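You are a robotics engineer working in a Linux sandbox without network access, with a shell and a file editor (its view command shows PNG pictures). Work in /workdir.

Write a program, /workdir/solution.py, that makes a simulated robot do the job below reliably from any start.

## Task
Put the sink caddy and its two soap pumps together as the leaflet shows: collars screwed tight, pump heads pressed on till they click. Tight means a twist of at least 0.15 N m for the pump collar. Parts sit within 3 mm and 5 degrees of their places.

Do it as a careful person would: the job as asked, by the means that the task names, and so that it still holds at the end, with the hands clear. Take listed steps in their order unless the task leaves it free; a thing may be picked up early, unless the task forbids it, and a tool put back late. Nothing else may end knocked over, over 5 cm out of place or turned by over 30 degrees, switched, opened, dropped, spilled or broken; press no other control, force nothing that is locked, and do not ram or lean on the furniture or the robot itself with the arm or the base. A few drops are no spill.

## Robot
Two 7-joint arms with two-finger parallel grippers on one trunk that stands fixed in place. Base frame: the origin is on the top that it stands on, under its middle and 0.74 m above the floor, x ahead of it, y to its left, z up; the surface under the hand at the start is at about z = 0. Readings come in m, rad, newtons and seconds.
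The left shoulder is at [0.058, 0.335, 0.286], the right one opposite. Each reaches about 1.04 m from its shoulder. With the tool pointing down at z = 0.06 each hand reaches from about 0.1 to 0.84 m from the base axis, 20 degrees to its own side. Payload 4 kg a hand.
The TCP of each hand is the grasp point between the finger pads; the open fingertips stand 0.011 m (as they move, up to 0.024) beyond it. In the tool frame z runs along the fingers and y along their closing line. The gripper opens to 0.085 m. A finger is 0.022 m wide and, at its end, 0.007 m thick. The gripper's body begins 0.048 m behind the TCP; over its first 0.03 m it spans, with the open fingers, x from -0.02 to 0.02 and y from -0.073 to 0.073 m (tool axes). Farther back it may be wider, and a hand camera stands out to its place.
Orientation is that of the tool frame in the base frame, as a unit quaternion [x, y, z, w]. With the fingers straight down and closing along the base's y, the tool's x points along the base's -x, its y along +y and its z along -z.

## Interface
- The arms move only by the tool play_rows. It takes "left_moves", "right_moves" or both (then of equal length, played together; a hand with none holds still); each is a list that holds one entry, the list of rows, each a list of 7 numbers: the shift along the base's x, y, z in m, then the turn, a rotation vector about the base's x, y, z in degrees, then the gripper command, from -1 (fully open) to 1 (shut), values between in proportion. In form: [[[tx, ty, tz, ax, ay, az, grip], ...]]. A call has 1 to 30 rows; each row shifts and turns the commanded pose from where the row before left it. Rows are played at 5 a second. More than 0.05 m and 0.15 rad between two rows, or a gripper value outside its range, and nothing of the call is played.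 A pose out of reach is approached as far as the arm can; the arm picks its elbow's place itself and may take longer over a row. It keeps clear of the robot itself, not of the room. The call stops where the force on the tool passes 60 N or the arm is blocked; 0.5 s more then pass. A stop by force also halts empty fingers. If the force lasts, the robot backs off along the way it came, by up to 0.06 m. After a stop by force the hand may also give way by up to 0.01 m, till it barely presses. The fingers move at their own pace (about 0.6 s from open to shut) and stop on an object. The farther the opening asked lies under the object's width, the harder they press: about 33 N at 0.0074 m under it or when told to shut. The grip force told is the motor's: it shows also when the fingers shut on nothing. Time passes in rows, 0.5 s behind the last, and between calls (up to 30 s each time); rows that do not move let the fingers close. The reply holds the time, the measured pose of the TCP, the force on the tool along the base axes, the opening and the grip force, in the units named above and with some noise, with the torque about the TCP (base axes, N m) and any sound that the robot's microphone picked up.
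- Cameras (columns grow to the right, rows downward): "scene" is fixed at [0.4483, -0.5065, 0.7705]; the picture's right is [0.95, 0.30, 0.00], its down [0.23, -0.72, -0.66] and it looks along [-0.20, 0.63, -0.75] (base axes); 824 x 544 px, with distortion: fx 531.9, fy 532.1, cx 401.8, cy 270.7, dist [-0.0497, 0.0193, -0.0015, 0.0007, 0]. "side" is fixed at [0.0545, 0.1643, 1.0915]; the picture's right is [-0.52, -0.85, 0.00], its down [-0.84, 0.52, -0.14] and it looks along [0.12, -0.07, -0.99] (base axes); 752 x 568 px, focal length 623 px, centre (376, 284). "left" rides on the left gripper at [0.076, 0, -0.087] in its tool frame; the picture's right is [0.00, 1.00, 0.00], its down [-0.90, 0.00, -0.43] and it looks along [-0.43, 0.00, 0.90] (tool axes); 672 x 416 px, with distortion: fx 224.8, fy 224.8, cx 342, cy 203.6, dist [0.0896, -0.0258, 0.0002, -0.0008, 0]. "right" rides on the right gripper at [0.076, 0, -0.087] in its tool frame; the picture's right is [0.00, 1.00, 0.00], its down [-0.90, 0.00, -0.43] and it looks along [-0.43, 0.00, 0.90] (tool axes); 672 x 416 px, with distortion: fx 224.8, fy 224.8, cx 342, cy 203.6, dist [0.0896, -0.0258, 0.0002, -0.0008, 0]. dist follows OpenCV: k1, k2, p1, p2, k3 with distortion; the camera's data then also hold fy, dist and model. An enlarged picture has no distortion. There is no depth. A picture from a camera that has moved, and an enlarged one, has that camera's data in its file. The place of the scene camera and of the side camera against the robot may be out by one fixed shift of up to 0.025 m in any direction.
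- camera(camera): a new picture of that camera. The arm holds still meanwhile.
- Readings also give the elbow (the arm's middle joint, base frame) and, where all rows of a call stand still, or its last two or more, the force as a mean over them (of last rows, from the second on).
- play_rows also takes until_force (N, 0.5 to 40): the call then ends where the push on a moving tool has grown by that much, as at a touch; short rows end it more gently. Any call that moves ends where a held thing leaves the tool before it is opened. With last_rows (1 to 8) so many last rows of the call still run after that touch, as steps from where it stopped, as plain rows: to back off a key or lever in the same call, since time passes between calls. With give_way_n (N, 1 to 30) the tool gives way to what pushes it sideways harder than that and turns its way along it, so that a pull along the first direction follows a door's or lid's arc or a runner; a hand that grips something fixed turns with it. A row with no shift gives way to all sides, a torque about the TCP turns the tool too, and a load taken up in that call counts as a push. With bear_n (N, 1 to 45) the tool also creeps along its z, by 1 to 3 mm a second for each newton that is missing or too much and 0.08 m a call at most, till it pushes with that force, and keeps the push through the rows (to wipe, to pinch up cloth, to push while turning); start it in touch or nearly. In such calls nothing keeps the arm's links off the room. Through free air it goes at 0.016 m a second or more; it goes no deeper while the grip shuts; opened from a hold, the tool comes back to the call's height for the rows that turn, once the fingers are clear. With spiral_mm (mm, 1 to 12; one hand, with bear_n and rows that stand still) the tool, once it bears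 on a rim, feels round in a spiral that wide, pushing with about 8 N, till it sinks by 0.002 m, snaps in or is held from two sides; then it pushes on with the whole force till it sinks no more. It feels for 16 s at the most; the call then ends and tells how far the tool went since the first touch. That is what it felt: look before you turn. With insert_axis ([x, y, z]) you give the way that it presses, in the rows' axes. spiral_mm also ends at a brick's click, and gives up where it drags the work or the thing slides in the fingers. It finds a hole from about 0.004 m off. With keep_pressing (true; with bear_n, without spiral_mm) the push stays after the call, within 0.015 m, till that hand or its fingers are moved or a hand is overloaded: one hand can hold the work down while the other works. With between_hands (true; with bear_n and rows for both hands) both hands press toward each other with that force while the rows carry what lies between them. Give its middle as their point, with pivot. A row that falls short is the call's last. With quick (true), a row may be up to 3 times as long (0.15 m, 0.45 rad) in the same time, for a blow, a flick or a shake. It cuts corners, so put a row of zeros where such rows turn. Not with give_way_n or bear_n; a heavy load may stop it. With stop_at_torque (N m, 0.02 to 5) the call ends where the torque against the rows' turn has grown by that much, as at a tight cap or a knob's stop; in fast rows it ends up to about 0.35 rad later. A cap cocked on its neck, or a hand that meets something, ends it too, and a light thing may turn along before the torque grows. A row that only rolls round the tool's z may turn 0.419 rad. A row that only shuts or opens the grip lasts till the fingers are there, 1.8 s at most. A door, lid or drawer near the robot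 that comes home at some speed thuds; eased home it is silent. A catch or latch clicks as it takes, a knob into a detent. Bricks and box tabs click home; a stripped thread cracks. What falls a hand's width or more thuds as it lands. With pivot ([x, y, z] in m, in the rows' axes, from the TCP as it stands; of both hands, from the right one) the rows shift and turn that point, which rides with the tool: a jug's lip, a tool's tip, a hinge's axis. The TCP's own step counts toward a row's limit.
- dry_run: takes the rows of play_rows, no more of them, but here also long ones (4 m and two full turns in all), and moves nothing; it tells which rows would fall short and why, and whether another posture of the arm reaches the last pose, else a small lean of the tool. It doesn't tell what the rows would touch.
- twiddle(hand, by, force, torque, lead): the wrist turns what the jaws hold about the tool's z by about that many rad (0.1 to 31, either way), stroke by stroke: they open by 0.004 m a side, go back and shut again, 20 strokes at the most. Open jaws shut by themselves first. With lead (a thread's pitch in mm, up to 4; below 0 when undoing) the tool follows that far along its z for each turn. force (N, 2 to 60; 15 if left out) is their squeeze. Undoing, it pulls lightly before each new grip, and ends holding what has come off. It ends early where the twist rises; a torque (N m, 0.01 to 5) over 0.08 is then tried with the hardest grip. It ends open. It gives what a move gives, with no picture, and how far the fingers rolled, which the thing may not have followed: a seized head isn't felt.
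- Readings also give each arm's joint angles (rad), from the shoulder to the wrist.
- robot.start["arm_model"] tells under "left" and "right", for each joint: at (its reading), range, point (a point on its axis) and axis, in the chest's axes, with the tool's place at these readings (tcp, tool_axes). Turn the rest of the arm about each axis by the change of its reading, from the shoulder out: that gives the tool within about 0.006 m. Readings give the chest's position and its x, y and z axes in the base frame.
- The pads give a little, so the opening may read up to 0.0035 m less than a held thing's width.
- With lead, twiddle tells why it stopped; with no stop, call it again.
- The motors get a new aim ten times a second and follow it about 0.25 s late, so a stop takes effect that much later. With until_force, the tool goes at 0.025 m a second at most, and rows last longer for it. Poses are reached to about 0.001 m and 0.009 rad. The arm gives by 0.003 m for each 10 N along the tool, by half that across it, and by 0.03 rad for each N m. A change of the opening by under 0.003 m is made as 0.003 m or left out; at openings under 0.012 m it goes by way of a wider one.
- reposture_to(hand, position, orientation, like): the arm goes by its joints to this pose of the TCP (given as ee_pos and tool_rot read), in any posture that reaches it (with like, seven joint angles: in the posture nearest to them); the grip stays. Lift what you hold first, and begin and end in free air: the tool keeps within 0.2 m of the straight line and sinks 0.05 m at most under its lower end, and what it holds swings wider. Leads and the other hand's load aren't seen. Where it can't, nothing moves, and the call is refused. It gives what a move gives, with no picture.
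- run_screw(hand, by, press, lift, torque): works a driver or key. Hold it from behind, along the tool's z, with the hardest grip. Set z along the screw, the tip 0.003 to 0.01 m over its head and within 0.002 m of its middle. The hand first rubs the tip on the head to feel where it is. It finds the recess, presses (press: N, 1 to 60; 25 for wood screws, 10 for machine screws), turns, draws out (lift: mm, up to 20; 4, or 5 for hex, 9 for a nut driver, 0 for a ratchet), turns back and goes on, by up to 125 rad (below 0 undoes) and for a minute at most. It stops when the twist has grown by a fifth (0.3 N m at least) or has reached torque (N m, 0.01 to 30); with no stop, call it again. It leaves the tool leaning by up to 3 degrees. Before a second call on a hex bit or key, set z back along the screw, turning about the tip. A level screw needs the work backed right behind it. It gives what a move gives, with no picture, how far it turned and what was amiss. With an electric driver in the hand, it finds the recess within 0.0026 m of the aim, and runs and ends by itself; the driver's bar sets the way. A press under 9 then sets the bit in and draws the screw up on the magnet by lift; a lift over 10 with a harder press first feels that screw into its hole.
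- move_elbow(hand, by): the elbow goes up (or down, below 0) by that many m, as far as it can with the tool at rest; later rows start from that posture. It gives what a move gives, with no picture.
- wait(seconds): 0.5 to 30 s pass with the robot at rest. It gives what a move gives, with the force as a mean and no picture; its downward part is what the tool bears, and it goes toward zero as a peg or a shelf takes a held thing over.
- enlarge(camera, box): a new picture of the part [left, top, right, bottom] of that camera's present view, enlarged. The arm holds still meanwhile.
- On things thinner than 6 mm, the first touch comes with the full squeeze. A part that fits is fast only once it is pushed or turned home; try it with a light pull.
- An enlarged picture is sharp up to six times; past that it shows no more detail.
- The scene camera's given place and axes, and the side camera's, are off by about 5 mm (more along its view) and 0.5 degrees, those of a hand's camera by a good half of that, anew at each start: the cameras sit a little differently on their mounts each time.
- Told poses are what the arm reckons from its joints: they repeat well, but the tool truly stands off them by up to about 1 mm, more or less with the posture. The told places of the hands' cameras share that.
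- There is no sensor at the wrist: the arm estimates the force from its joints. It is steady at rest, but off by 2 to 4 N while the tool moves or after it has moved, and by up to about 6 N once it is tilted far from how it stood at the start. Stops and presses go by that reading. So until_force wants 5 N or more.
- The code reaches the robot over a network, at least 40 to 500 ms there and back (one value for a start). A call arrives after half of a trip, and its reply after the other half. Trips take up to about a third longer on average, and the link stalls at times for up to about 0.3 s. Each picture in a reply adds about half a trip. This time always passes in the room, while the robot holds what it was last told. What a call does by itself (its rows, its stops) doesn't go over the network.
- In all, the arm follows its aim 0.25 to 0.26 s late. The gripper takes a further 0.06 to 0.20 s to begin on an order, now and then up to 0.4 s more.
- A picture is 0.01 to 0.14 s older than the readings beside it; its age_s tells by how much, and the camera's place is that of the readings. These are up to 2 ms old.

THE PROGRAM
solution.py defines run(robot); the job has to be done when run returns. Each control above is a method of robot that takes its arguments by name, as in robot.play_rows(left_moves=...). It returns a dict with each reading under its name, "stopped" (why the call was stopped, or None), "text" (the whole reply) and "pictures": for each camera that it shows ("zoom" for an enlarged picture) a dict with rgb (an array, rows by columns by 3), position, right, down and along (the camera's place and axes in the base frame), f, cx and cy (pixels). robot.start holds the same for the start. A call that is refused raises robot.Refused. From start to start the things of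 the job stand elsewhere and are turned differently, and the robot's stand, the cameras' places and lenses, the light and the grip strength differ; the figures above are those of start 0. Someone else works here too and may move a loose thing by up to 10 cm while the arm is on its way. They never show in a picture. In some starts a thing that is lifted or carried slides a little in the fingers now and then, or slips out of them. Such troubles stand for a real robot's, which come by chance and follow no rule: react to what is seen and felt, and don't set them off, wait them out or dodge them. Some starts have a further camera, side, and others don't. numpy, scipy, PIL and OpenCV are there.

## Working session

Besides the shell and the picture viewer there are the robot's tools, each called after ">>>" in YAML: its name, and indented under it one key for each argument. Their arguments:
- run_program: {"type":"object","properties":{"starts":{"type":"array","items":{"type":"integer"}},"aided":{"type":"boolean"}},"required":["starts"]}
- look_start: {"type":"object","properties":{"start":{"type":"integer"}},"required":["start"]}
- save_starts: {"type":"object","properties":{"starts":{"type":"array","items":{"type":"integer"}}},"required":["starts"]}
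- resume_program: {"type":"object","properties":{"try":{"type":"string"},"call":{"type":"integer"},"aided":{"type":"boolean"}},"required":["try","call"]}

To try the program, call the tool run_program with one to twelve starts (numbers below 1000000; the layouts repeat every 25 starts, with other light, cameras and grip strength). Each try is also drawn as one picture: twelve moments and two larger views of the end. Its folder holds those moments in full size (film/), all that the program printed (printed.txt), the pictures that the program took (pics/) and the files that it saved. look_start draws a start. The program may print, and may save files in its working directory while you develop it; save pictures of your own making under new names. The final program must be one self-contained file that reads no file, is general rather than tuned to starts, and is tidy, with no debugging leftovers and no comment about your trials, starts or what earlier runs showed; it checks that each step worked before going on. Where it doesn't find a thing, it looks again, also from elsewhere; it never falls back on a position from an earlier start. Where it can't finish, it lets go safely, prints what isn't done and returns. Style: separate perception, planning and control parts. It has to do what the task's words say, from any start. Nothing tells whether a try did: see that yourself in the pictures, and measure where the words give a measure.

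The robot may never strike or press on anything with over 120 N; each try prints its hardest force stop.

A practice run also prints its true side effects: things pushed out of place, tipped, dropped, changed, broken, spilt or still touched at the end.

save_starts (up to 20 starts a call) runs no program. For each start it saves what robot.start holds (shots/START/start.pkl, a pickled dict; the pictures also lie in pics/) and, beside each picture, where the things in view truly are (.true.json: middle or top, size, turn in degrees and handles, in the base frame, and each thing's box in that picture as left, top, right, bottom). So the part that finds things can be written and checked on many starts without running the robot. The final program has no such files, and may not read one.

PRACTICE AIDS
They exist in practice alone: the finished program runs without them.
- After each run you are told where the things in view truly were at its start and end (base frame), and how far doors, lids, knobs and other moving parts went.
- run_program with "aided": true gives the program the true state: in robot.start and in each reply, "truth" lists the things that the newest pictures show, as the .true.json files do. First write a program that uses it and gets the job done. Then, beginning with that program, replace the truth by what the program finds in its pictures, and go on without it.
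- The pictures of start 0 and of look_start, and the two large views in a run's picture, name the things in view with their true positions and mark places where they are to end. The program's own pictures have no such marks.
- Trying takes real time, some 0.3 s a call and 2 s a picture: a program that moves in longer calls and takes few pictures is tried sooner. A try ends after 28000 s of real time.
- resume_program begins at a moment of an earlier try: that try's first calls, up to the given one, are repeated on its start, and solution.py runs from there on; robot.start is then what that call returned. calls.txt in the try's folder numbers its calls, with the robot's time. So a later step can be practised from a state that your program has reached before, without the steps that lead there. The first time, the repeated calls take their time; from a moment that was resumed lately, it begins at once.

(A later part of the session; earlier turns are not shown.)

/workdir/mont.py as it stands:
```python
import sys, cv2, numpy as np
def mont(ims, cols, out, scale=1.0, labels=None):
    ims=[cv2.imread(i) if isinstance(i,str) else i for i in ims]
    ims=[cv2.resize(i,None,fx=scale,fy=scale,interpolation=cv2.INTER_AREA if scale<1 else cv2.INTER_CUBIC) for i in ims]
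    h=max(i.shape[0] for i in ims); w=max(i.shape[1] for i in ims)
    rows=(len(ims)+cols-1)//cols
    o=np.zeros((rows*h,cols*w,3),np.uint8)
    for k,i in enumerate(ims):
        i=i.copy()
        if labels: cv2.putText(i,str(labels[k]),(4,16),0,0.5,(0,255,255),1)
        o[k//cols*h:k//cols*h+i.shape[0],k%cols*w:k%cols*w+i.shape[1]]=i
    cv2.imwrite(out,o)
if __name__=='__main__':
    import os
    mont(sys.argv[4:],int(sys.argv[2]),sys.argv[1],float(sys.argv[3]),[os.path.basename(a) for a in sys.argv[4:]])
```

View /workdir/tmp/m1.png

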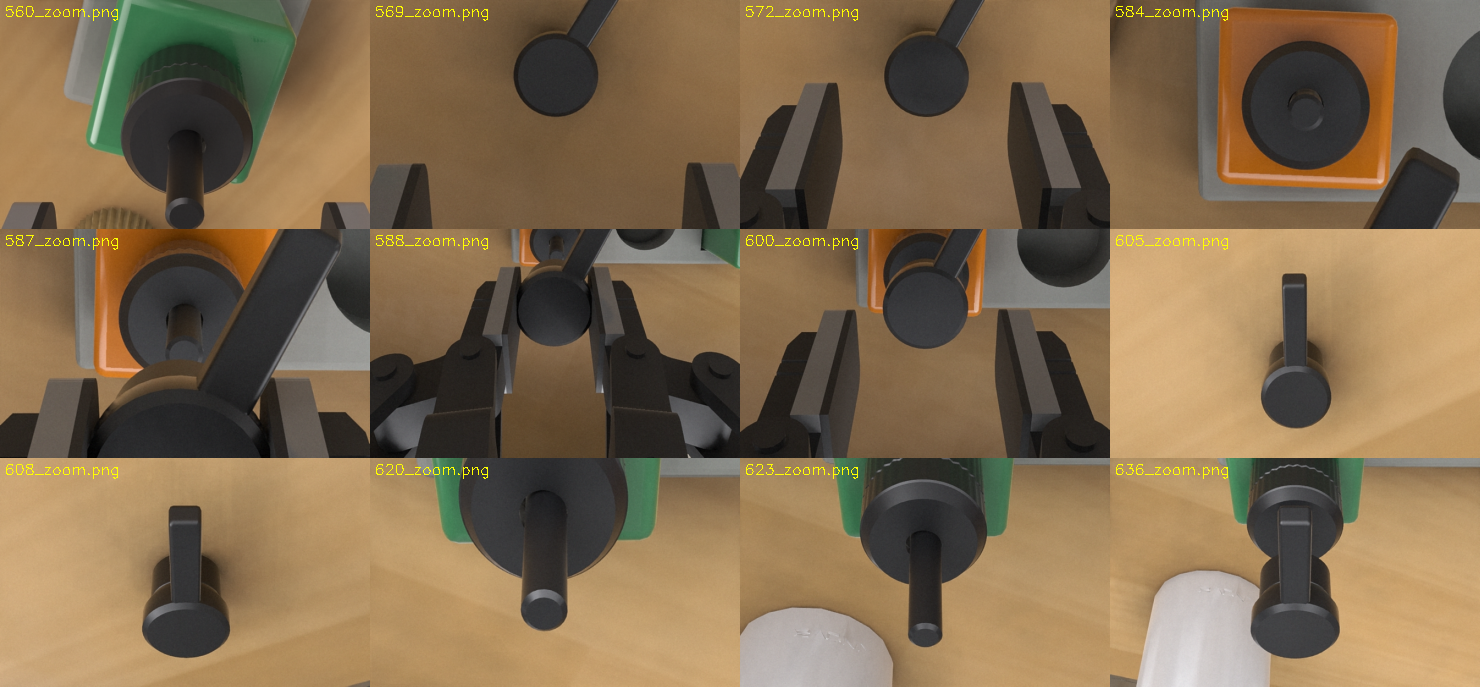

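```bash
cd /workdir; cat src/45_matching.py; cat src/47_search.py
```

```text
# ======================================================================================
# Perception: matching shapes to pictures
# ======================================================================================

SIGHT_STEPS = np.cumsum(np.geomspace(0.0005, 0.004, 64))


class Outline:
    """The lines of a shape that a camera sees when the shape stands at `pose`, in the shape's own frame.

    `crisp` marks the lines that show in any light: the borders of each colour and the rims of hollows.
    `inward` is the side of each border on which its colour lies, and 0 for the other lines.
    `weights` make crisp points count less where they crowd together in the picture.
    """

    def __init__(self, shape, pose, picture, others=()):
        eye = pose.inverse().apply(picture.camera.p)
        density = picture.pixels_per_metre(pose.apply(shape.middle))
        spacing, names = max(shape.extent / 16, 4 / density), sorted(set(shape.colours))
        lines = [(*line, names.index(colour)) for solid, colour in zip(shape.solids, shape.colours)
                 for line in solid.lines(eye, spacing)]
        lines += [(*line, -1) for hollow in shape.hollows for line in hollow.lines(eye, spacing, hollow=True)]
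        table = np.concatenate([np.c_[p, np.broadcast_to([*rest], (len(p), 2)), np.broadcast_to(along, p.shape)]
                                for p, along, *rest in lines])
        table = table[np.unique(table[:, :3].round(5), axis=0, return_index=True)[1]]
        pixels = picture.project(pose.apply(table[:, :3]))
        in_view = picture.inside(pixels, 3) & ~picture.lookup(picture.hidden, pixels)
        table = table[(table[:, 3] > 0) & in_view]
        rays = table[:, None, :3] + unit(eye - table[:, :3])[:, None] * SIGHT_STEPS[:, None]
        blocked = shape.contains(rays).any(1)
        facing = max(1, np.sum(~blocked))
        for other in others:
            blocked[~blocked] = other.shape.contains((other.pose.inverse() @ pose).apply(rays[~blocked]), 0.001).any(1)
        self.share_in_view = in_view.mean() * np.sum(~blocked) / facing
        table = table[~blocked]
        self.points, crispness, colour, self.tangents = table[:, :3], table[:, 3], table[:, 4], table[:, 5:]
        pixels, normals = self.in_picture(pose, picture)
        reach, self.inward = normals * (1.5 + 0.0012 * density), np.zeros(len(pixels))
        for index, name in enumerate(names):
            region = picture.silhouette(shape, pose, [name])
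            sides = picture.lookup(region, pixels + reach).astype(int) - picture.lookup(region, pixels - reach)
            self.inward[colour == index] = sides[colour == index]
        self.crisp = (self.inward != 0) | (crispness > 1)
        apart = spatial.distance.cdist(pixels[self.crisp], pixels[self.crisp]) / (spacing * density)
        weights = 1 / np.exp(-apart ** 2).sum(1)
        self.weights = weights * len(weights) / max(weights.sum(), 1)

    def in_picture(self, pose, picture):
        """Each point's pixel and the normal of its line there."""
        pixels = picture.project(pose.apply(self.points))
        along = unit(picture.project(pose.apply(self.points + 1e-4 * self.tangents)) - pixels)
        return pixels, along[:, ::-1] * [1, -1]


class PadOutline(Outline):
    """The edges of the two finger pads of the open hand, in the tool frame."""

    def __init__(self, shape, pose, picture, others=()):
        ends = np.concatenate([PAD_EDGES, PAD_EDGES * [1, -1, 1]])
        table = np.array([[*(a + share * (b - a)), *unit(b - a)]
                          for a, b in ends for share in stations(np.linalg.norm(b - a), 0.0012)])
        table = table[picture.inside(picture.project(pose.apply(table[:, :3])), 3)]
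        self.points, self.tangents = table[:, :3], table[:, 3:]
        self.crisp, self.inward, self.weights = np.ones(len(table), bool), np.zeros(len(table)), 1.0


def clarity_of(across, along, brightness):
    """How much a change of colour across a line, against that along it, looks like an edge, from 0 to 1."""
    contrast = (across / (1.2 + 0.012 * brightness)) ** 2
    return contrast / (1 + contrast) * across ** 2 / (across ** 2 + 4 * along ** 2 + 1e-6)


@functools.lru_cache(maxsize=3)
def edge_maps(picture, tolerance):
    """For eight directions, how clear an edge lies within so many pixels of each pixel."""
    dx, dy = (cv2.Sobel(picture.smooth, -1, k, 1 - k, scale=1 / 8) for k in (1, 0))
    xx, xy, yy = (cv2.blur((a * b).sum(-1), (2, 2), anchor=(0, 0)) for a, b in ((dx, dx), (dx, dy), (dy, dy)))
    brightness, maps = picture.smooth.mean(-1), []
    for angle in np.arange(8) * math.pi / 8:
        across = np.maximum(xx * math.cos(angle) ** 2 + xy * math.sin(2 * angle) + yy * math.sin(angle) ** 2, 0)
        along = np.maximum(xx + yy - across, 0)
        clarity = clarity_of(np.sqrt(across), np.sqrt(along), 2 * brightness) * ~picture.hidden
        maps.append(cv2.GaussianBlur(cv2.dilate(clarity, disc(max(1, tolerance - 1))), (0, 0), tolerance / 2))
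    return np.pad(np.array(maps)[:, 1:-1, 1:-1], ((0, 0), (1, 1), (1, 1)))


def edges_met(picture, pixels, normals, tolerance):
    """How clear an edge with the given normal lies within so many pixels of each pixel."""
    bins = np.rint(np.arctan2(normals[:, 1], normals[:, 0]) * 8 / math.pi).astype(int) % 8
    x, y = (np.clip(pixels[..., k] + 0.5, 0, picture.size[k] - 1).astype(int) for k in (0, 1))
    return edge_maps(picture, tolerance)[bins, y, x]


def edge_scores(picture, lines, pose, R, p, tolerance):
    """How well the outline, taken at `pose`, meets edges when it is put at each of the poses (R, p)."""
    normals = lines.in_picture(pose, picture)[1][lines.crisp]
    tolerance = int(np.clip(tolerance * picture.pixels_per_metre(pose.p), 1, 12) + 0.5)
    scores = np.zeros(len(p))
    for rows in np.array_split(np.arange(len(p)), 1 + len(p) // 1500):
        pixels = picture.project(lines.points[lines.crisp] @ R[rows].transpose(0, 2, 1) + p[rows, None])
        scores[rows] = edges_met(picture, pixels, normals, tolerance).sum(1) / (len(normals) + 3)
    return scores


def nearest_edges(picture, pixels, normals, window):
    """How far along each normal the likeliest edge lies, and how clear it is, from 0 to 1."""
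    step = max(0.7, window / 10)
    offsets = np.arange(-math.ceil(window / step) - 2, math.ceil(window / step) + 3) * step
    grid = pixels[:, None, None] + normals[:, None, None] * offsets[:, None] \
        + (normals[:, ::-1] * [1, -1])[:, None, None] * np.linspace(-3, 3, 4)[:, None, None]
    strips = cv2.remap(picture.smooth, grid.reshape(len(pixels), -1, 2).astype(np.float32), None, cv2.INTER_LINEAR,
                       borderMode=cv2.BORDER_REPLICATE).reshape(len(pixels), 4, -1, 3)
    profile = strips.mean(1)
    across = np.linalg.norm(profile[:, 2:] - profile[:, :-2], axis=-1) / (2 * step)
    along = np.linalg.norm(strips[:, 2:].mean(1) - strips[:, :2].mean(1), axis=-1)[:, 1:-1] / 4
    clarity = clarity_of(across, along, profile[:, 1:-1].mean(-1))
    peaks = (across[:, 1:-1] >= across[:, :-2]) & (across[:, 1:-1] > across[:, 2:])
    merit = peaks * (clarity * across ** 0.25)[:, 1:-1] * np.exp(-(offsets[2:-2] / window) ** 2)
    rows, best = np.arange(len(pixels)), merit.argmax(1) + 1
    before, at, after = (across[rows, best + k] for k in (-1, 0, 1))
    between = np.clip((before - after) / np.minimum(2 * (before + after - 2 * at), -1e-6), -0.5, 0.5)
    return offsets[best + 1] + between * step, clarity[rows, best] * (merit.max(1) > 0)


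def ripples_within(picture, corners, fine, coarse):
    """How the brightness ripples, between two sizes, within the outline of some corners; None if that is hidden."""
    density, light = picture.pixels_per_metre(corners.mean(0)), np.log(picture.smooth.mean(-1) + 10)
    inside = grown(picture.covered_by([corners]), -1 - int(0.0012 * density))
    ripples = np.abs(np.subtract(*(cv2.GaussianBlur(light, (0, 0), size * density) for size in (fine, coarse))))
    shown = inside & ~picture.hidden
    return ripples[shown] if shown.sum() > 0.7 * inside.sum() else None


def shows_coils(picture, pose):
    """Whether what has the outline of a spring is one: it ripples all over, and from the side in even stripes."""
    if abs(pose.R[2, 2]) > 0.9:
        ripples = ripples_within(picture, pose.apply(SPRING.hulls[0]), 0.0003, 0.0015)
        return ripples is not None and np.median(ripples) > 0.036
    eye, heights = pose.inverse().apply(picture.camera.p), np.arange(0.003, 0.0226, 0.00025)
    lines = [0.0055 * heading(bearing_of(eye) + side) + np.outer(heights, UP) for side in (-0.4, 0, 0.4)]
    light = np.log(picture.lookup(picture.smooth.mean(-1), picture.project(pose.apply(np.array(lines)))) + 10)
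    window = np.hanning(len(heights)) / np.hanning(len(heights)).sum()
    waves = np.exp(2j * math.pi * heights[:, None] / np.linspace(0.0022, 0.0027, 6))
    stripes = np.abs((light - light.mean(1, keepdims=True)) * window @ waves).mean(0).max()
    return stripes > max(0.05, 0.29 * light.std(1).mean())


def cup_is_upright(picture, top):
    """A cup's inside is less smooth than its bottom."""
    ripples = ripples_within(picture, top + Drum(0, 0.001, 0.0215).hull(), 0.0004, 0.0012)
    return None if ripples is None else ripples.mean() > 0.004


def collar_is_upright(picture, top):
    """A collar's top is a flat ring that is brighter than both the rim and, unless it is on a pump, the hole."""
    levels = []
    for radii in ((1, 2, 3), (7.5, 9, 10.5), (14.8, 15.5)):
        pixels = picture.project(top + np.concatenate([Drum(0, 1, r / 1000).ring(COLLAR.turns(), 0) for r in radii]))
        pixels = pixels[picture.lookup(~picture.hidden, pixels)]
        if len(pixels) < 30 or top[2] > 0.1:
            return None
        levels.append(np.median(np.log(picture.lookup(picture.smooth.mean(-1), pixels) + 4)))
    return np.dot(levels, [-1, 1.5, -0.5]) > 0.25


def is_upended(picture, shape, pose):
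    """Whether a standing part that has the same outline both ways up is the other way up than this pose has it."""
    test = {CUP: cup_is_upright, COLLAR: collar_is_upright}.get(shape)
    verdict = test(picture, pose.apply(shape.middle) + shape.middle) if test and abs(pose.R[2, 2]) > 0.9 else None
    return verdict is not None and verdict != (pose.R[2, 2] > 0)


class Belief:
    """Where a part is expected, and how far it may be off: `shift` along and `spin` about the axes of `frame`."""

    def __init__(self, pose, frame, shift, spin):
        self.pose, self.frame, self.spread = pose, frame, np.r_[shift, np.radians(spin)] + 1e-6

    @classmethod
    def resting(cls, shape, pose, slack, lean=0.2, height=0.001):
        """For a part that stands or lies, and whose outline may be off by `slack`."""
        axis = pose.R[:, 2]
        frame = upright(pose.apply(shape.middle), bearing_of(axis))
        swing = math.degrees(1.5 * slack / np.linalg.norm((shape.corners - shape.middle) @ pose.R[:2].T, axis=1).max())
        if abs(axis[2]) > 0.9:
            return cls(pose, frame, [slack, slack, height], [lean, lean, swing * bool(shape.repeats)])
        return cls(pose, frame, [slack, slack, height], [4 * (shape is HEAD), 1.5, swing])

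    @classmethod
    def loose(cls, shape, pose, slack):
        """For a part that leans on something, and may be off by `slack` in any way."""
        spin = math.degrees(2 * slack / shape.extent)
        return cls(pose, pose @ Pose(shape.middle), [slack] * 3, [spin, spin, spin * bool(shape.repeats)])

    @classmethod
    def tipping(cls, pose, slack):
        """For a part that stands in a wide hole, where it may tip about its foot."""
        return cls(pose, upright(pose.p), [slack, slack, 0.001], [7, 7, 0])

    def moved(self, change):
        """The pose after a change (shift, rotation vector) within the frame."""
        motion = Pose(change[:3], Rotation.from_rotvec(change[3:]).as_matrix())
        return self.frame @ motion @ self.frame.inverse() @ self.pose

    def spread_of_poses(self, shift_step, spin_step):
        """Changes at even steps over all that is likely, with the poses (R, p) that they give."""
        steps = np.repeat([shift_step, spin_step], 3)
        counts = np.floor(2.5 * self.spread / steps + 0.3)
        changes = np.stack(np.meshgrid(*(np.arange(-n, n + 1) for n in counts)), -1).reshape(-1, 6) * steps
        changes = changes[np.sum((changes / self.spread) ** 2, 1) < 9]
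        turns, local = Rotation.from_rotvec(changes[:, 3:]).as_matrix(), self.frame.inverse() @ self.pose
        return changes, self.frame.R @ turns @ local.R, self.frame.apply(turns @ local.p + changes[:, :3])


class Match:
    """A shape fitted to the edges in some pictures. `support` is the share of its crisp lines that show,
    with an allowance for a lying spring, whose outline is broken up by its turns."""

    def __init__(self, shape, belief, pictures, others=(), window=0.002, change=np.zeros(6), outline=Outline):
        self.shape, self.change, self.support, self.swell = shape, np.array(change, float), 0.0, 0.0
        self.pose, self.supports = belief.moved(self.change), {}
        for stage, share in enumerate((1, 0.7, 0.5, 0.35, 0.25, 0.2)):
            if stage % 3 == 0:
                self.views = [(picture, outline(shape, self.pose, picture, others)) for picture in pictures]
                self.views = [(picture, lines) for picture, lines in self.views if len(lines.points) > 8]
            if not self.views:
                return
            self.improve(belief, window * share)
        at_best = 0.7 if shape is SPRING and abs(self.pose.R[2, 2]) < 0.9 else 1.0
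        shown = {picture: self.agreement(picture, lines) / at_best for picture, lines in self.views}
        self.supports = {picture: lines.sum() / (len(lines) + 3) for picture, lines in shown.items()}
        self.support = sum(lines.sum() for lines in shown.values()) / (sum(map(len, shown.values())) + 3)

    @property
    def lines(self):
        return self.views[-1][1]

    def improve(self, belief, window):
        """One robust least-squares step; a seventh unknown lets all borders swell or shrink alike."""
        nudged = [belief.moved(self.change + 1e-5 * axis) for axis in np.eye(6)]
        slopes, misses, weights, scales = [], [], [], []
        for picture, lines in self.views:
            pixels, normals = lines.in_picture(self.pose, picture)
            density = picture.pixels_per_metre(self.pose.apply(lines.points.mean(0)))
            reach, swelling = max(2.0, window * density), -lines.inward * density
            miss, clarity = nearest_edges(picture, pixels + normals * swelling[:, None] * self.swell, normals, reach)
            moves = np.stack([picture.project(pose.apply(lines.points)) - pixels for pose in nudged], 1)
            slopes.append(np.c_[np.sum(moves * normals[:, None], -1) / 1e-5, swelling])
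            misses.append(miss)
            weights.append(clarity * np.where(lines.crisp, 1, 0.3) * 25 / len(miss) / (0.3 + reach / 10) ** 2)
            scales.append(np.full(len(miss), reach / 3))
        slopes, misses, weights, scales = map(np.concatenate, (slopes, misses, weights, scales))
        prior, state, step = np.diag(np.r_[belief.spread, 0.0001] ** -2.0), np.r_[self.change, self.swell], np.zeros(7)
        for _ in range(5):
            weighted = slopes.T * (weights / (1 + ((misses - slopes @ step) / scales) ** 2) ** 2)
            step = np.linalg.solve(weighted @ slopes + prior, weighted @ misses - prior @ state)
        self.change, self.swell = (state + step)[:6], np.clip((state + step)[6], -0.0003, 0.0003)
        self.pose = belief.moved(self.change)

    def agreement(self, picture, lines):
        """How well each crisp point of the outline lies on an edge."""
        pixels, normals = lines.in_picture(self.pose, picture)
        density = picture.pixels_per_metre(self.pose.apply(lines.points.mean(0)))
        tolerance, swelling = 0.8 + 0.0002 * density, -lines.inward * density * self.swell
        miss, clarity = nearest_edges(picture, pixels + normals * swelling[:, None], normals, 2 * tolerance)
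        return (clarity * np.exp(-(miss / tolerance) ** 4))[lines.crisp] * lines.weights


def best_match(shape, belief, pictures, others=(), tolerance=0.001, outline=Outline, tries=4):
    """The best fit of the shape among the poses that the belief allows."""
    changes, R, p = belief.spread_of_poses(1.2 * tolerance, 1.5 * tolerance / shape.extent)
    scores = -0.01 * np.sum((changes / belief.spread) ** 2, 1)
    for picture in pictures:
        lines = outline(shape, belief.pose, picture, others)
        scores += edge_scores(picture, lines, belief.pose, R, p, tolerance) / len(pictures)
    matches = []
    for _ in range(tries):
        best = scores.argmax()
        if matches and scores[best] < 0.75 * top:
            break
        top = top if matches else scores[best]
        matches.append(Match(shape, belief, pictures, others, 1.5 * tolerance, changes[best], outline))
        apart = np.linalg.norm((changes - changes[best]) * np.repeat([1, shape.extent], 3), axis=1)
        scores[apart < 3 * tolerance] = -1
    return max(matches, key=lambda match: match.support - 0.01 * np.sum((match.change / belief.spread) ** 2))


# ======================================================================================
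# Perception: finding parts on the table
# ======================================================================================

class Sighting:
    """A pose at which a part seems to lie, and how strong the evidence for that is."""

    def __init__(self, shape, pose, score=0.0):
        self.shape, self.pose, self.score = shape, pose, score

    @property
    def middle(self):
        return self.pose.apply(self.shape.middle)

    def is_like(self, other):
        return (self.shape.name == other.shape.name and np.linalg.norm(self.middle - other.middle) < 0.012
                and self.pose.R[:, 2] @ other.pose.R[:, 2] > 0.8)


def rivals(shape, pose, rests):
    """The other poses in which a part may lie if it seems to lie like this: a squat one in any of its rests,
    turned any way, and a long one farther along or end for end."""
    spot = pose.apply(shape.middle) * [1, 1, 0]
    if shape in (HEAD, COLLAR, CUP):
        for rest in rests:
            for yaw in circle(12 if shape.repeats or abs(rest.R[2, 2]) < 0.99 else 1):
                yield upright(spot, yaw) @ rest
    elif abs(pose.R[2, 2]) < 0.5 and shape is not SPRING:
        for along, yaw in itertools.product((-0.018, 0.0, 0.018), (0, math.pi)):
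            yield upright(spot + along * pose.R[:, 2] * [1, 1, 0], yaw) @ upright(-spot) @ pose


def credit(match):
    """A fit's support, less a little for a head on its nose, which from some sides looks like a standing one."""
    return match.support - 0.05 * (0.3 < match.pose.lean < 0.7)


def tinted_share(scan, match):
    """How much of what a fit takes for the part has that part's colours in a wide picture."""
    picture, shape, pose = scan.picture, match.shape, match.pose
    in_view = picture.covered_by([pose.apply(match.lines.points)])
    inside = grown(picture.silhouette(shape, pose) & in_view, -1) & ~picture.hidden
    tint = np.max([scan.shades[colour] * picture.silhouette(shape, pose, [colour]) for colour in set(shape.colours)], 0)
    return tint[inside].sum() / max(inside.sum(), 1)


def is_double(picture, shape, pose, others):
    """Whether a part at this pose would only be its like among the others, seen a second time."""
    own = picture.silhouette(shape, pose)
    return any(np.sum(own & theirs) > 0.45 * np.sum(own | theirs)
               for theirs in (picture.silhouette(shape, other.pose) for other in others if other.shape is shape))


def places_with_colour(scan, shape, rest, spots):
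    """Rows (x, y, 0, heading, merit) for where the resting shape would show its colours amid bare table."""
    picture = scan.picture
    flesh = {colour: rest.apply(shape.flesh[colour]) for colour in sorted(shape.flesh, key=lambda name: name == "wood")}
    for colour, points in flesh.items():
        inmost = min(points, key=lambda point: math.hypot(*point[:2]))
        pixels = 1 + int(math.hypot(*inmost[:2]) * picture.focal[0] / (picture.camera.p[2] - inmost[2]))
        spots = spots[picture.lookup(grown(scan.shades[colour] > 0.4, pixels), picture.project(spots + UP * inmost[2]))]
    footprint = rest.apply(shape.corners) * [1, 1, 0]
    around = np.array([footprint[np.argmax(footprint @ out)] + 0.01 * out for out in map(heading, circle(12))])
    repeats = shape.repeats if abs(rest.R[2, 2]) > 0.99 else 1
    count = math.ceil(2 * math.pi / repeats * np.linalg.norm(footprint, axis=1).max() / 0.008) if repeats else 1
    found = []
    for yaw in circle(count) / max(repeats, 1):
        R, near, merit = turn(UP, yaw), spots, np.ones(len(spots))
        for colour, points in flesh.items():
            for some, least in ((points[:3], 0.25), (points, 0.45)):
                share = scan.share(scan.shades[colour], near[:, None] + some @ R.T)
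                near, merit, share = (x[share > least] for x in (near, merit, share))
            merit = np.minimum(merit, share)
        ring = near[:, None] + around @ R.T
        merit *= ramp(scan.share(scan.table, ring), 0.1, 0.6) * (1 - scan.share(scan.shades[next(iter(flesh))], ring))
        found.append(np.c_[near, np.full(len(near), yaw), merit][merit > 0.15])
    return np.concatenate(found)


def sightings(scan, shape, rest, spots):
    """Where a wide picture suggests that the shape lies in this resting pose, best first."""
    places = places_with_colour(scan, shape, rest, spots)
    R = turn(UP, places[:, 3]).reshape(-1, 3, 3)
    R, p = R @ rest.R, places[:, :3] + R @ rest.p
    merits, scores = places[:, 4], np.zeros(len(places))
    _, patches = np.unique(np.rint(places[:, :4] / [0.08, 0.08, 1, 1]), axis=0, return_inverse=True)
    for patch in sorted(set(patches), key=lambda k: -merits[patches == k].max())[:50]:
        rows = np.flatnonzero(patches == patch)
        pose = Pose(*(x[rows[merits[rows].argmax()]] for x in (p, R)))
        lines = Outline(shape, pose, scan.picture)
        scores[rows] = edge_scores(scan.picture, lines, pose, R[rows], p[rows], 0.004) * np.sqrt(merits[rows])
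    found = []
    while len(scores) and scores.max() > 0.15 and len(found) < 8:
        best = scores.argmax()
        found.append(Sighting(shape, Pose(p[best], R[best]), scores[best]))
        scores[np.linalg.norm(places[:, :2] - places[best, :2], axis=1) < shape.extent] = 0
    return found


def facings(shape):
    """Directions in a part's frame, some 20 degrees apart, from which it can be told: a slender one not end on."""
    for polar in np.radians(np.arange(30, 160, 20) if shape.height > 3 * shape.width else np.arange(10, 180, 20)):
        count = math.ceil(16 * math.sin(polar) / shape.repeats) if shape.repeats else 1
        for azimuth in circle(count) / max(shape.repeats, 1):
            yield math.sin(polar) * heading(azimuth) + math.cos(polar) * UP


def stray_patches(scan, shape, known):
    """The pixels of a wide picture that have one of a shape's colours and belong to none of the known parts."""
    theirs = np.any([scan.picture.silhouette(part.shape, part.pose, shape.colours) for part in known], 0)
    tinted = np.any([scan.shades[colour] > 0.4 for colour in set(shape.colours)], 0)
    return tinted & ~grown(theirs, 2) & ~scan.picture.hidden


def stray_spots(picture, patches, part):
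    """Points of the table behind those patches that have a lost part's size, the ones near its last place first."""
    fall = part.middle * [1, 1, 0] + np.outer([0.02, 0.08, 0.15], UP)
    radius = 0.35 * part.shape.extent * picture.focal[0] / picture.camera.p[2]
    blobs = np.subtract(*(cv2.GaussianBlur(patches.astype(np.float32), (0, 0), k * radius) for k in (1, 2.5)))
    spots = []
    for row, column in np.argwhere((blobs == ndimage.maximum_filter(blobs, int(4 * radius))) & (blobs > 0.05)):
        spot = picture.on_plane([column, row], 0.015)[0]
        spots.append((blobs[row, column] * math.exp(-rod_distance(fall, picture.camera.p, spot).min() / 0.12), spot))
    return [spot for merit, spot in sorted(spots, key=lambda item: -item[0]) if merit > 0.02]


def masked_but_for(picture, wide, patches):
    """A close picture in which all is hidden but some patches of a wide one from the same place."""
    grid = np.moveaxis(np.indices(picture.size), 0, -1).transpose(1, 0, 2)
    shown = wide.lookup(grown(patches, 2), wide.project(picture.on_plane(grid)))
    masked = copy.copy(picture)
    masked.hidden = picture.hidden | ~shown.reshape(grid.shape[:2])
    return masked


def likely_turns(picture, masked, shape, point):
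    """Scores and poses near a point at which a part, turned any way, meets the edges in the masked picture."""
    toward, density = unit(picture.camera.p - point), picture.pixels_per_metre(point)
    tolerance = int(np.clip(max(0.002, shape.extent / 20) * density, 1, 12) + 0.5)
    shifts = np.mgrid[-8:9, -8:9].reshape(2, -1).T * round(1.4 * tolerance)
    for facing in facings(shape):
        R = Rotation.align_vectors([toward], [facing])[0].as_matrix()
        lines = Outline(shape, Pose(point - R @ shape.middle, R), picture)
        for R in turn(toward, circle(36)) @ R:
            pose = Pose(point - R @ shape.middle, R)
            pixels, normals = (x[lines.crisp] for x in lines.in_picture(pose, picture))
            scores = edges_met(masked, pixels + shifts[:, None], normals, tolerance) @ lines.weights / (len(pixels) + 3)
            yield scores.max(), pose.shifted(picture.camera.R[:, :2] @ shifts[scores.argmax()] / density)


def landings(shape, pose, eye, others):
    """The poses, along the line of sight, at which a part just meets the table or one of the others."""
    middle = pose.apply(shape.middle)
    shifts = np.arange(-0.06, 0.06, 0.0015)[:, None] * unit(middle - eye)
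    corners = pose.apply(shape.corners) + shifts[:, None]
    clear = above = corners[..., 2].min(1) > 0
    for other in (other for other in others if other.distance(middle + shifts).min() < shape.extent):
        clear = clear & ~other.shape.contains(other.pose.inverse().apply(corners), 0.002).any(1)
        clear &= ~shape.contains(pose.inverse().apply(other.corners - shifts[:, None]), 0.002).any(1)
    return [pose.shifted(shift) for shift in shifts[:-1][clear[:-1] & ~clear[1:] | above[:-1] & ~above[1:]]]


def leaning_match(picture, masked, shape, point, others):
    """The best fit, on the line of sight to a point, of a part that leans or lies on something; or None."""
    ray = picture.camera.p + (point - picture.camera.p) * 0.88 ** np.arange(6)[:, None]
    perches = [point] + [p for p in ray[1:] if any(0 < other.distance(p) < shape.extent for other in others)]
    found = [item for perch in perches for item in likely_turns(picture, masked, shape, perch)]
    poses, matches = [pose for _, pose in sorted(found, key=lambda item: -item[0])], []
    for count, slack in ((24, 0.004), (5, 0.002)):
        matches = [Match(shape, Belief.loose(shape, landing, slack), [picture], others, slack)
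                   for pose in poses[:count] for landing in landings(shape, pose, picture.camera.p, others)]
        matches = sorted((m for m in matches if m.support and m.lines.share_in_view > 0.7), key=lambda m: -m.support)
        poses = [match.pose for match in matches]
    return matches[0] if matches else None
```

```bash
cd /workdir; sed -n 1,271p src/20_shapes.py
```

```text
# ======================================================================================
# Shapes of the parts and of the robot
# ======================================================================================

BALL = unit(np.array([step for step in itertools.product((-1, 0, 1), repeat=3) if any(step)], float))
FOOT, SIDE, TOP = (0, 0, -1), (1, 0, 0), (0, 0, 1)


def padded(points, margin):
    """Points all around these ones, at this distance."""
    return (np.reshape(points, (-1, 1, 3)) + margin * BALL).reshape(-1, 3)


def outside(*excess):
    """Signed distance to a convex solid, from the distances past each of its bounds."""
    return np.sqrt(sum(np.maximum(e, 0) ** 2 for e in excess)) + np.minimum(functools.reduce(np.maximum, excess), 0)


def stations(length, spacing):
    """Evenly spread shares of a line of this length."""
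    count = max(2, round(length / spacing))
    return (np.arange(count) + 0.5) / count


class Drum:
    """A round section about the z axis, whose radius goes from `radius` at its foot to `top`."""

    def __init__(self, low, high, radius, top=None):
        self.low, self.high, self.radius, self.top = low, high, radius, top or radius
        self.taper = (self.radius - self.top) / (high - low)

    def distance(self, p):
        radius = self.radius - self.taper * np.clip(p[..., 2] - self.low, 0, self.high - self.low)
        return outside((np.hypot(p[..., 0], p[..., 1]) - radius) / math.hypot(1, self.taper),
                       np.abs(p[..., 2] - (self.low + self.high) / 2) - (self.high - self.low) / 2)

    def ring(self, angles, share):
        radius = self.radius + share * (self.top - self.radius)
        return np.stack(np.broadcast_arrays(radius * np.cos(angles), radius * np.sin(angles),
                                            self.low + share * (self.high - self.low)), -1)

    def corners(self, count=8):
        shares = np.linspace(0, 1, 2 + int((self.high - self.low) / 0.025))
        return self.ring(circle(count)[:, None], shares).reshape(-1, 3)

    def hull(self):
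        return self.corners(24)

    def lines(self, eye, spacing, hollow=False):
        """Points, directions and crispness along the lines that the solid can show to an eye."""
        for share, radius in ((0, self.radius), (1, self.top)):
            angles = 2 * math.pi * stations(2 * math.pi * radius, min(spacing, radius / 2))
            mouth = hollow and share == (2 * eye[2] > self.low + self.high)
            yield self.ring(angles, share), np.c_[-np.sin(angles), np.cos(angles), 0 * angles], 1 + mouth
        grazing = (self.radius - self.taper * (eye[2] - self.low)) / max(math.hypot(*eye[:2]), 1e-9)
        if abs(grazing) < 0.98 and not hollow:
            for side in (-1, 1):
                angle = bearing_of(eye) + side * math.acos(grazing)
                yield (self.ring(angle, stations(self.high - self.low, spacing)),
                       unit(self.ring(angle, 1) - self.ring(angle, 0)), 1)


class Block:
    """A box between two opposite corners, with its edges rounded by `rounding`."""

    def __init__(self, low, high, rounding=0.0):
        self.low, self.high, self.rounding = np.array(low, float), np.array(high, float), rounding
        self.middle, self.half = (self.low + self.high) / 2, (self.high - self.low) / 2 - rounding

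    def distance(self, p):
        return outside(*(np.abs(p[..., k] - self.middle[k]) - self.half[k] for k in range(3))) - self.rounding

    def hull(self):
        return padded(self.middle + self.half * list(itertools.product((-1, 1), repeat=3)), self.rounding)

    def corners(self):
        steps = [np.linspace(a, b, 2 + int((b - a) / 0.03)) for a, b in zip(self.low, self.high)]
        grid = np.stack(np.meshgrid(*steps), -1).reshape(-1, 3)
        return grid[((grid == self.low) | (grid == self.high)).sum(1) >= 2]

    def lines(self, eye, spacing, hollow=False):
        for axis, along in enumerate(np.eye(3)):
            for signs in ((1, 1), (1, -1), (-1, 1), (-1, -1)):
                corner = np.insert(np.array(signs, float), axis, 0)
                core = self.middle + corner * self.half
                toward = (eye - core) * np.abs(corner)
                normal = unit(np.cross(along, toward))
                normal = normal * np.sign(normal @ corner) + toward * self.rounding / (toward @ toward)
                grazed = np.all(normal * corner >= 0)
                shares = 2 * stations(2 * self.half[axis], spacing) - 1
                points = core + self.rounding * unit(normal if grazed else corner) + np.outer(shares, along * self.half)
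                yield points, along, 1 + (hollow and corner[2] > 0) if grazed or not self.rounding else 0


class Placed:
    """A solid moved to a pose."""

    def __init__(self, solid, pose):
        self.solid, self.pose = solid, pose

    def distance(self, p):
        return self.solid.distance((p - self.pose.p) @ self.pose.R)

    def hull(self):
        return self.pose.apply(self.solid.hull())

    def corners(self):
        return self.pose.apply(self.solid.corners())

    def lines(self, eye, spacing, hollow=False):
        for points, along, crispness in self.solid.lines(self.pose.inverse().apply(eye), spacing, hollow):
            yield self.pose.apply(points), along @ self.pose.R.T, crispness


def turned(*profile):
    """The drums of a turned form, from (height, radius) pairs in millimetres."""
    profile = np.array(profile) / 1000
    return [Drum(low, high, radius, top) for (low, radius), (high, top) in zip(profile, profile[1:]) if high > low]


class Shape:
    """A kind of part, standing on the origin of its own frame.

    `pieces` gives its solids by colour and `hollows` what is cut out of them. `repeats` is how often it
    looks the same in one turn about z (0: it is round). The fingers take it across `width`, reaching
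    down to one of the heights in `holds`; to shift it they may also take it at one of its `waists`, each a
    height and a width. It can lie on the table with one of `undersides` pointing down.
    """

    def __init__(self, name, pieces, hollows=(), repeats=0, width=None, holds=(), waists=(), undersides=(FOOT,)):
        self.name, self.hollows, self.repeats, self.width, self.holds = name, hollows, repeats, width, holds
        self.waists, self.undersides = waists, undersides
        self.solids = [solid for solids in pieces.values() for solid in solids]
        self.colours = [colour for colour, solids in pieces.items() for _ in solids]
        self.hulls = [solid.hull() for solid in self.solids]
        self.corners = np.unique(np.concatenate([solid.corners() for solid in self.solids]).round(5), axis=0)
        self.height = self.corners[:, 2].max()
        self.middle = UP * self.height / 2
        self.extent = np.linalg.norm(self.corners - self.middle, axis=1).max() + 0.002

    def distance(self, p):
        return functools.reduce(np.minimum, (solid.distance(p) for solid in self.solids))

    def contains(self, p, depth=0.0002):
        inside = self.distance(p) < -depth
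        for hollow in self.hollows:
            inside[inside] = hollow.distance(p[inside] - UP * depth) > depth
        return inside

    def turns(self):
        """The turns about z that leave the part looking the same."""
        return circle(self.repeats or 36)

    def rests(self):
        """The poses in which it rests on the table with its middle over the origin."""
        turns = [Rotation.align_vectors([-UP], [down])[0].as_matrix() for down in self.undersides]
        return [Pose([*-(R @ self.middle)[:2], -(np.concatenate(self.hulls) @ R[2]).min()], R) for R in turns]

    def flesh(self):
        """For each colour, a few points spread through the pieces of that colour that no other colour covers."""
        points = np.random.default_rng(0).uniform(self.corners.min(0), self.corners.max(0), (20000, 3))
        within = {colour: np.min([s.distance(points) for s, c in zip(self.solids, self.colours) if c == colour], 0)
                  for colour in self.colours}
        covered = np.sum([distance < 0.006 for distance in within.values()], 0) > 1
        flesh = {colour: points[(distance < -0.0015) & ~covered][:12] for colour, distance in within.items()}
        return {colour: points for colour, points in flesh.items() if len(points)}


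class Group(Shape):
    """Several shapes that stand together, each at its pose."""

    def __init__(self, members, repeats):
        self.members, pieces = members, {}
        for shape, pose in members:
            for colour, solid in zip(shape.colours, shape.solids):
                pieces.setdefault(colour, []).append(Placed(solid, pose))
        hollows = [Placed(hollow, pose) for shape, pose in members for hollow in shape.hollows]
        super().__init__(members[0][0].name, pieces, hollows, repeats=repeats)

    def contains(self, p, depth=0.0002):
        return np.any([shape.contains((p - pose.p) @ pose.R, depth) for shape, pose in self.members], 0)


def bottle(colour):
    body = Block((-0.0261, -0.0261, 0), (0.0261, 0.0261, 0.086), 0.0045)
    return Shape(colour + " bottle", {colour: [body, *turned((86, 12), (92, 12), (93, 13.1), (103, 13.1), (104, 12))]},
                 turned((70, 9.7), (104, 9.7)), repeats=4, width=0.052, holds=(0.060, 0.048),
                 waists=((0.018, 0.052), (0.04, 0.052)), undersides=(FOOT, SIDE))


POCKET = 0.076
CADDY = Shape("caddy", {"grey": [Block((-0.116, -0.04, 0), (0.116, 0.04, 0.036), 0.004)]},
              [Block((x - 0.027, -0.027, 0.008), (x + 0.027, 0.027, 0.036)) for x in (-POCKET, POCKET)]
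              + turned((8, 27), (36, 27)), repeats=2, width=0.08, holds=(0.008,))
AMBER_BOTTLE = bottle("amber")
GREEN_BOTTLE = bottle("green")
BARREL = Shape("barrel", {"white": turned((0, 2.55), (55, 2.55), (62, 8.7), (94.5, 8.7), (94.5, 12.5), (96.6, 12.5),
                                          (96.6, 8.65), (107.3, 8.65))},
               turned((64, 6.6), (107.3, 6.6)), width=0.0175, holds=(0.099,), waists=((0.075, 0.0175),),
               undersides=((1, 0, -0.105),))
SPRING = Shape("spring", {"steel": turned((0, 5.8), (25.5, 5.8))}, turned((0, 5), (25.5, 5)),
               width=0.012, holds=(0.014, 0.006), undersides=(FOOT, SIDE))
PLUNGER = Shape("plunger", {"white": turned((0, 6.2), (11.8, 6.2)), "black": turned((11.8, 4), (53.4, 4), (54.3, 3.1))},
                width=0.008, holds=(0.030, 0.039), waists=((0.004, 0.0124),), undersides=(FOOT, (1, 0, 0.05)))
COLLAR = Shape("collar", {"black": turned((0, 16.6), (16, 16.6), (16, 16.2), (26.3, 16.2), (30, 14))},
               turned((0, 14), (28, 14), (28, 4.65), (30, 4.65)), width=0.033, holds=(0.008,),
               undersides=(FOOT, SIDE, TOP))
HEAD_FLANKS = ((0.23, 0.97, -0.13), (0.23, -0.97, -0.13))
HEAD = Shape("head", {"black": [*turned((0, 11), (11.5, 11), (15.6, 13), (22, 13), (23.7, 11.55)),
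                                Block((0.008, -0.0039, 0.0154), (0.04, 0.0039, 0.0222), 0.0012)]},
             turned((0, 5.6), (1.5, 4.2), (11, 4.2)), repeats=1, width=0.026, holds=(0.004,),
             undersides=(FOOT, TOP, *HEAD_FLANKS, (0.47, 0, -0.883)))
CUP = Shape("cup", {"mirror": turned((0, 26), (47.6, 26))}, turned((2, 24.2), (47.6, 24.2)),
            width=0.052, holds=(0.035, 0.02), undersides=(FOOT, SIDE, TOP))
BRUSH = Shape("brush", {"wood": turned((0, 21.4), (28, 18.6), (28, 21), (37.2, 21), (43.8, 10.8), (56.2, 10.8),
                                       (63.3, 16.5), (72.5, 16.5), (80, 12))},
              width=0.0325, holds=(0.058,), waists=((0.031, 0.042),), undersides=(FOOT, (1, 0, 0.05)))
STAND = Shape("stand", {"wood": [Block((-0.09, -0.03, 0), (0.09, 0.03, 0.01)),
                                 Block((0, -0.022, 0), (0.088, 0.022, 0.076)),
                                 Block((-0.084, -0.022, 0), (-0.004, 0.022, 0.024))]}, repeats=1)
STAND_SEATS = [(BARREL, Pose((0.022, 0, 0.018))), (BARREL, Pose((0.0665, 0, 0.018))),
               (PLUNGER, Pose((-0.0245, 0, 0.014))), (PLUNGER, Pose((-0.0645, 0, 0.014)))]

WIDEST_OPENING = 0.085
FINGERTIP_BALLS = 10
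PAD_EDGES = np.array([
    [(11, 49.0, -25.5), (11, 49.0, 4.5)], [(11, 44.0, -25.5), (11, 44.0, 4.5)], [(11, 42.5, -25.5), (11, 42.5, 4.5)],
    [(-11, 42.5, -23.0), (-11, 42.5, 4.5)], [(-5, 42.5, 11.0), (5, 42.5, 11.0)], [(10, 42.5, -26.5), (-2, 42.5, -26.5)],
    [(11, 44.2, -26.5), (11, 48.6, -26.5)], [(11, 43.0, 7.45), (11, 48.0, 7.45)]]) / 1000


def fingertip(opening):
    """How far the fingertips stand beyond the TCP at this opening."""
    return 0.0244 - 0.057 * (1 - math.sqrt(1 - ((opening / 2 - 0.006) / 0.057) ** 2))


@functools.lru_cache(maxsize=32)
def hand_balls(opening):
    """Balls (x, y, z, radius, least gap) in the tool frame that cover the hand, the fingertips first."""
    tip, y = fingertip(opening), opening / 2
    elbow = (0.060 + 0.08 * opening, -0.063 - 0.34 * opening)
    ends, balls = [], [(0, 0, -0.069, 0.02, 0.003), (0, 0, -0.115, 0.04, 0.006), (0.08, 0, -0.099, 0.024, 0.006),
                       (0.05, 0, -0.11, 0.02, 0.006), (-0.046, 0, -0.105, 0.024, 0.004)]
    balls += [(0, 0, z, 0.045, 0.008) for z in (-0.15, -0.19, -0.23, -0.27)]
    for side in (-1, 1):
        ends += [(x, side * (y + 0.0035), tip - 0.0035, 0.0035, 0.0007) for x in (-0.0075, 0, 0.0075)]
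        balls += [(0, side * 0.025, -0.08, 0.02, 0.003), (0.06, side * 0.025, -0.153, 0.026, 0.006)]
        for x in (-1, 1):
            ends += [(x * 0.005, side * (y + 0.007), tip - 0.013, 0.007, 0.001)]
            balls += [(x * 0.005, side * (y + 0.007), tip - back, 0.007, 0.001) for back in (0.023, 0.033)]
            balls += [(x * 0.01, side * (y + 0.02), tip - 0.046, 0.012, 0.002),
                      (x * 0.008, side * (y / 2 + 0.01), -0.045, 0.012, 0.002),
                      (x * 0.008, side * (y + 0.02 + elbow[0]) / 2, (tip - 0.046 + elbow[1]) / 2, 0.012, 0.002),
                      (x * 0.008, side * (elbow[0] - 0.003), elbow[1], 0.012, 0.002)]
    return np.array(ends + balls)


def rod_distance(p, a, b):
    """Distance to the line from a to b."""
    a, along = np.asarray(a, float), np.subtract(b, a)
    share = np.clip((p - a) @ along / (along @ along), 0, 1)
    return np.linalg.norm(p - a - share[..., None] * along, axis=-1)


TRUNK = Shape("trunk", {"grey": [Drum(0, 0.085, 0.05), Block((-0.115, -0.03, 0.08), (0.07, 0.03, 0.13))]})
MAST = ((0, 0, 0.1), (-0.215, 0, 1.0), 0.018)
LINK_RADIUS = 0.047
```

```bash
cd /workdir; fs=$(ls runs/029_start17/pics/*_zoom.png | head -72); python3 mont.py tmp/m1.png 9 0.25 $fs
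```

```text
(no output)
```

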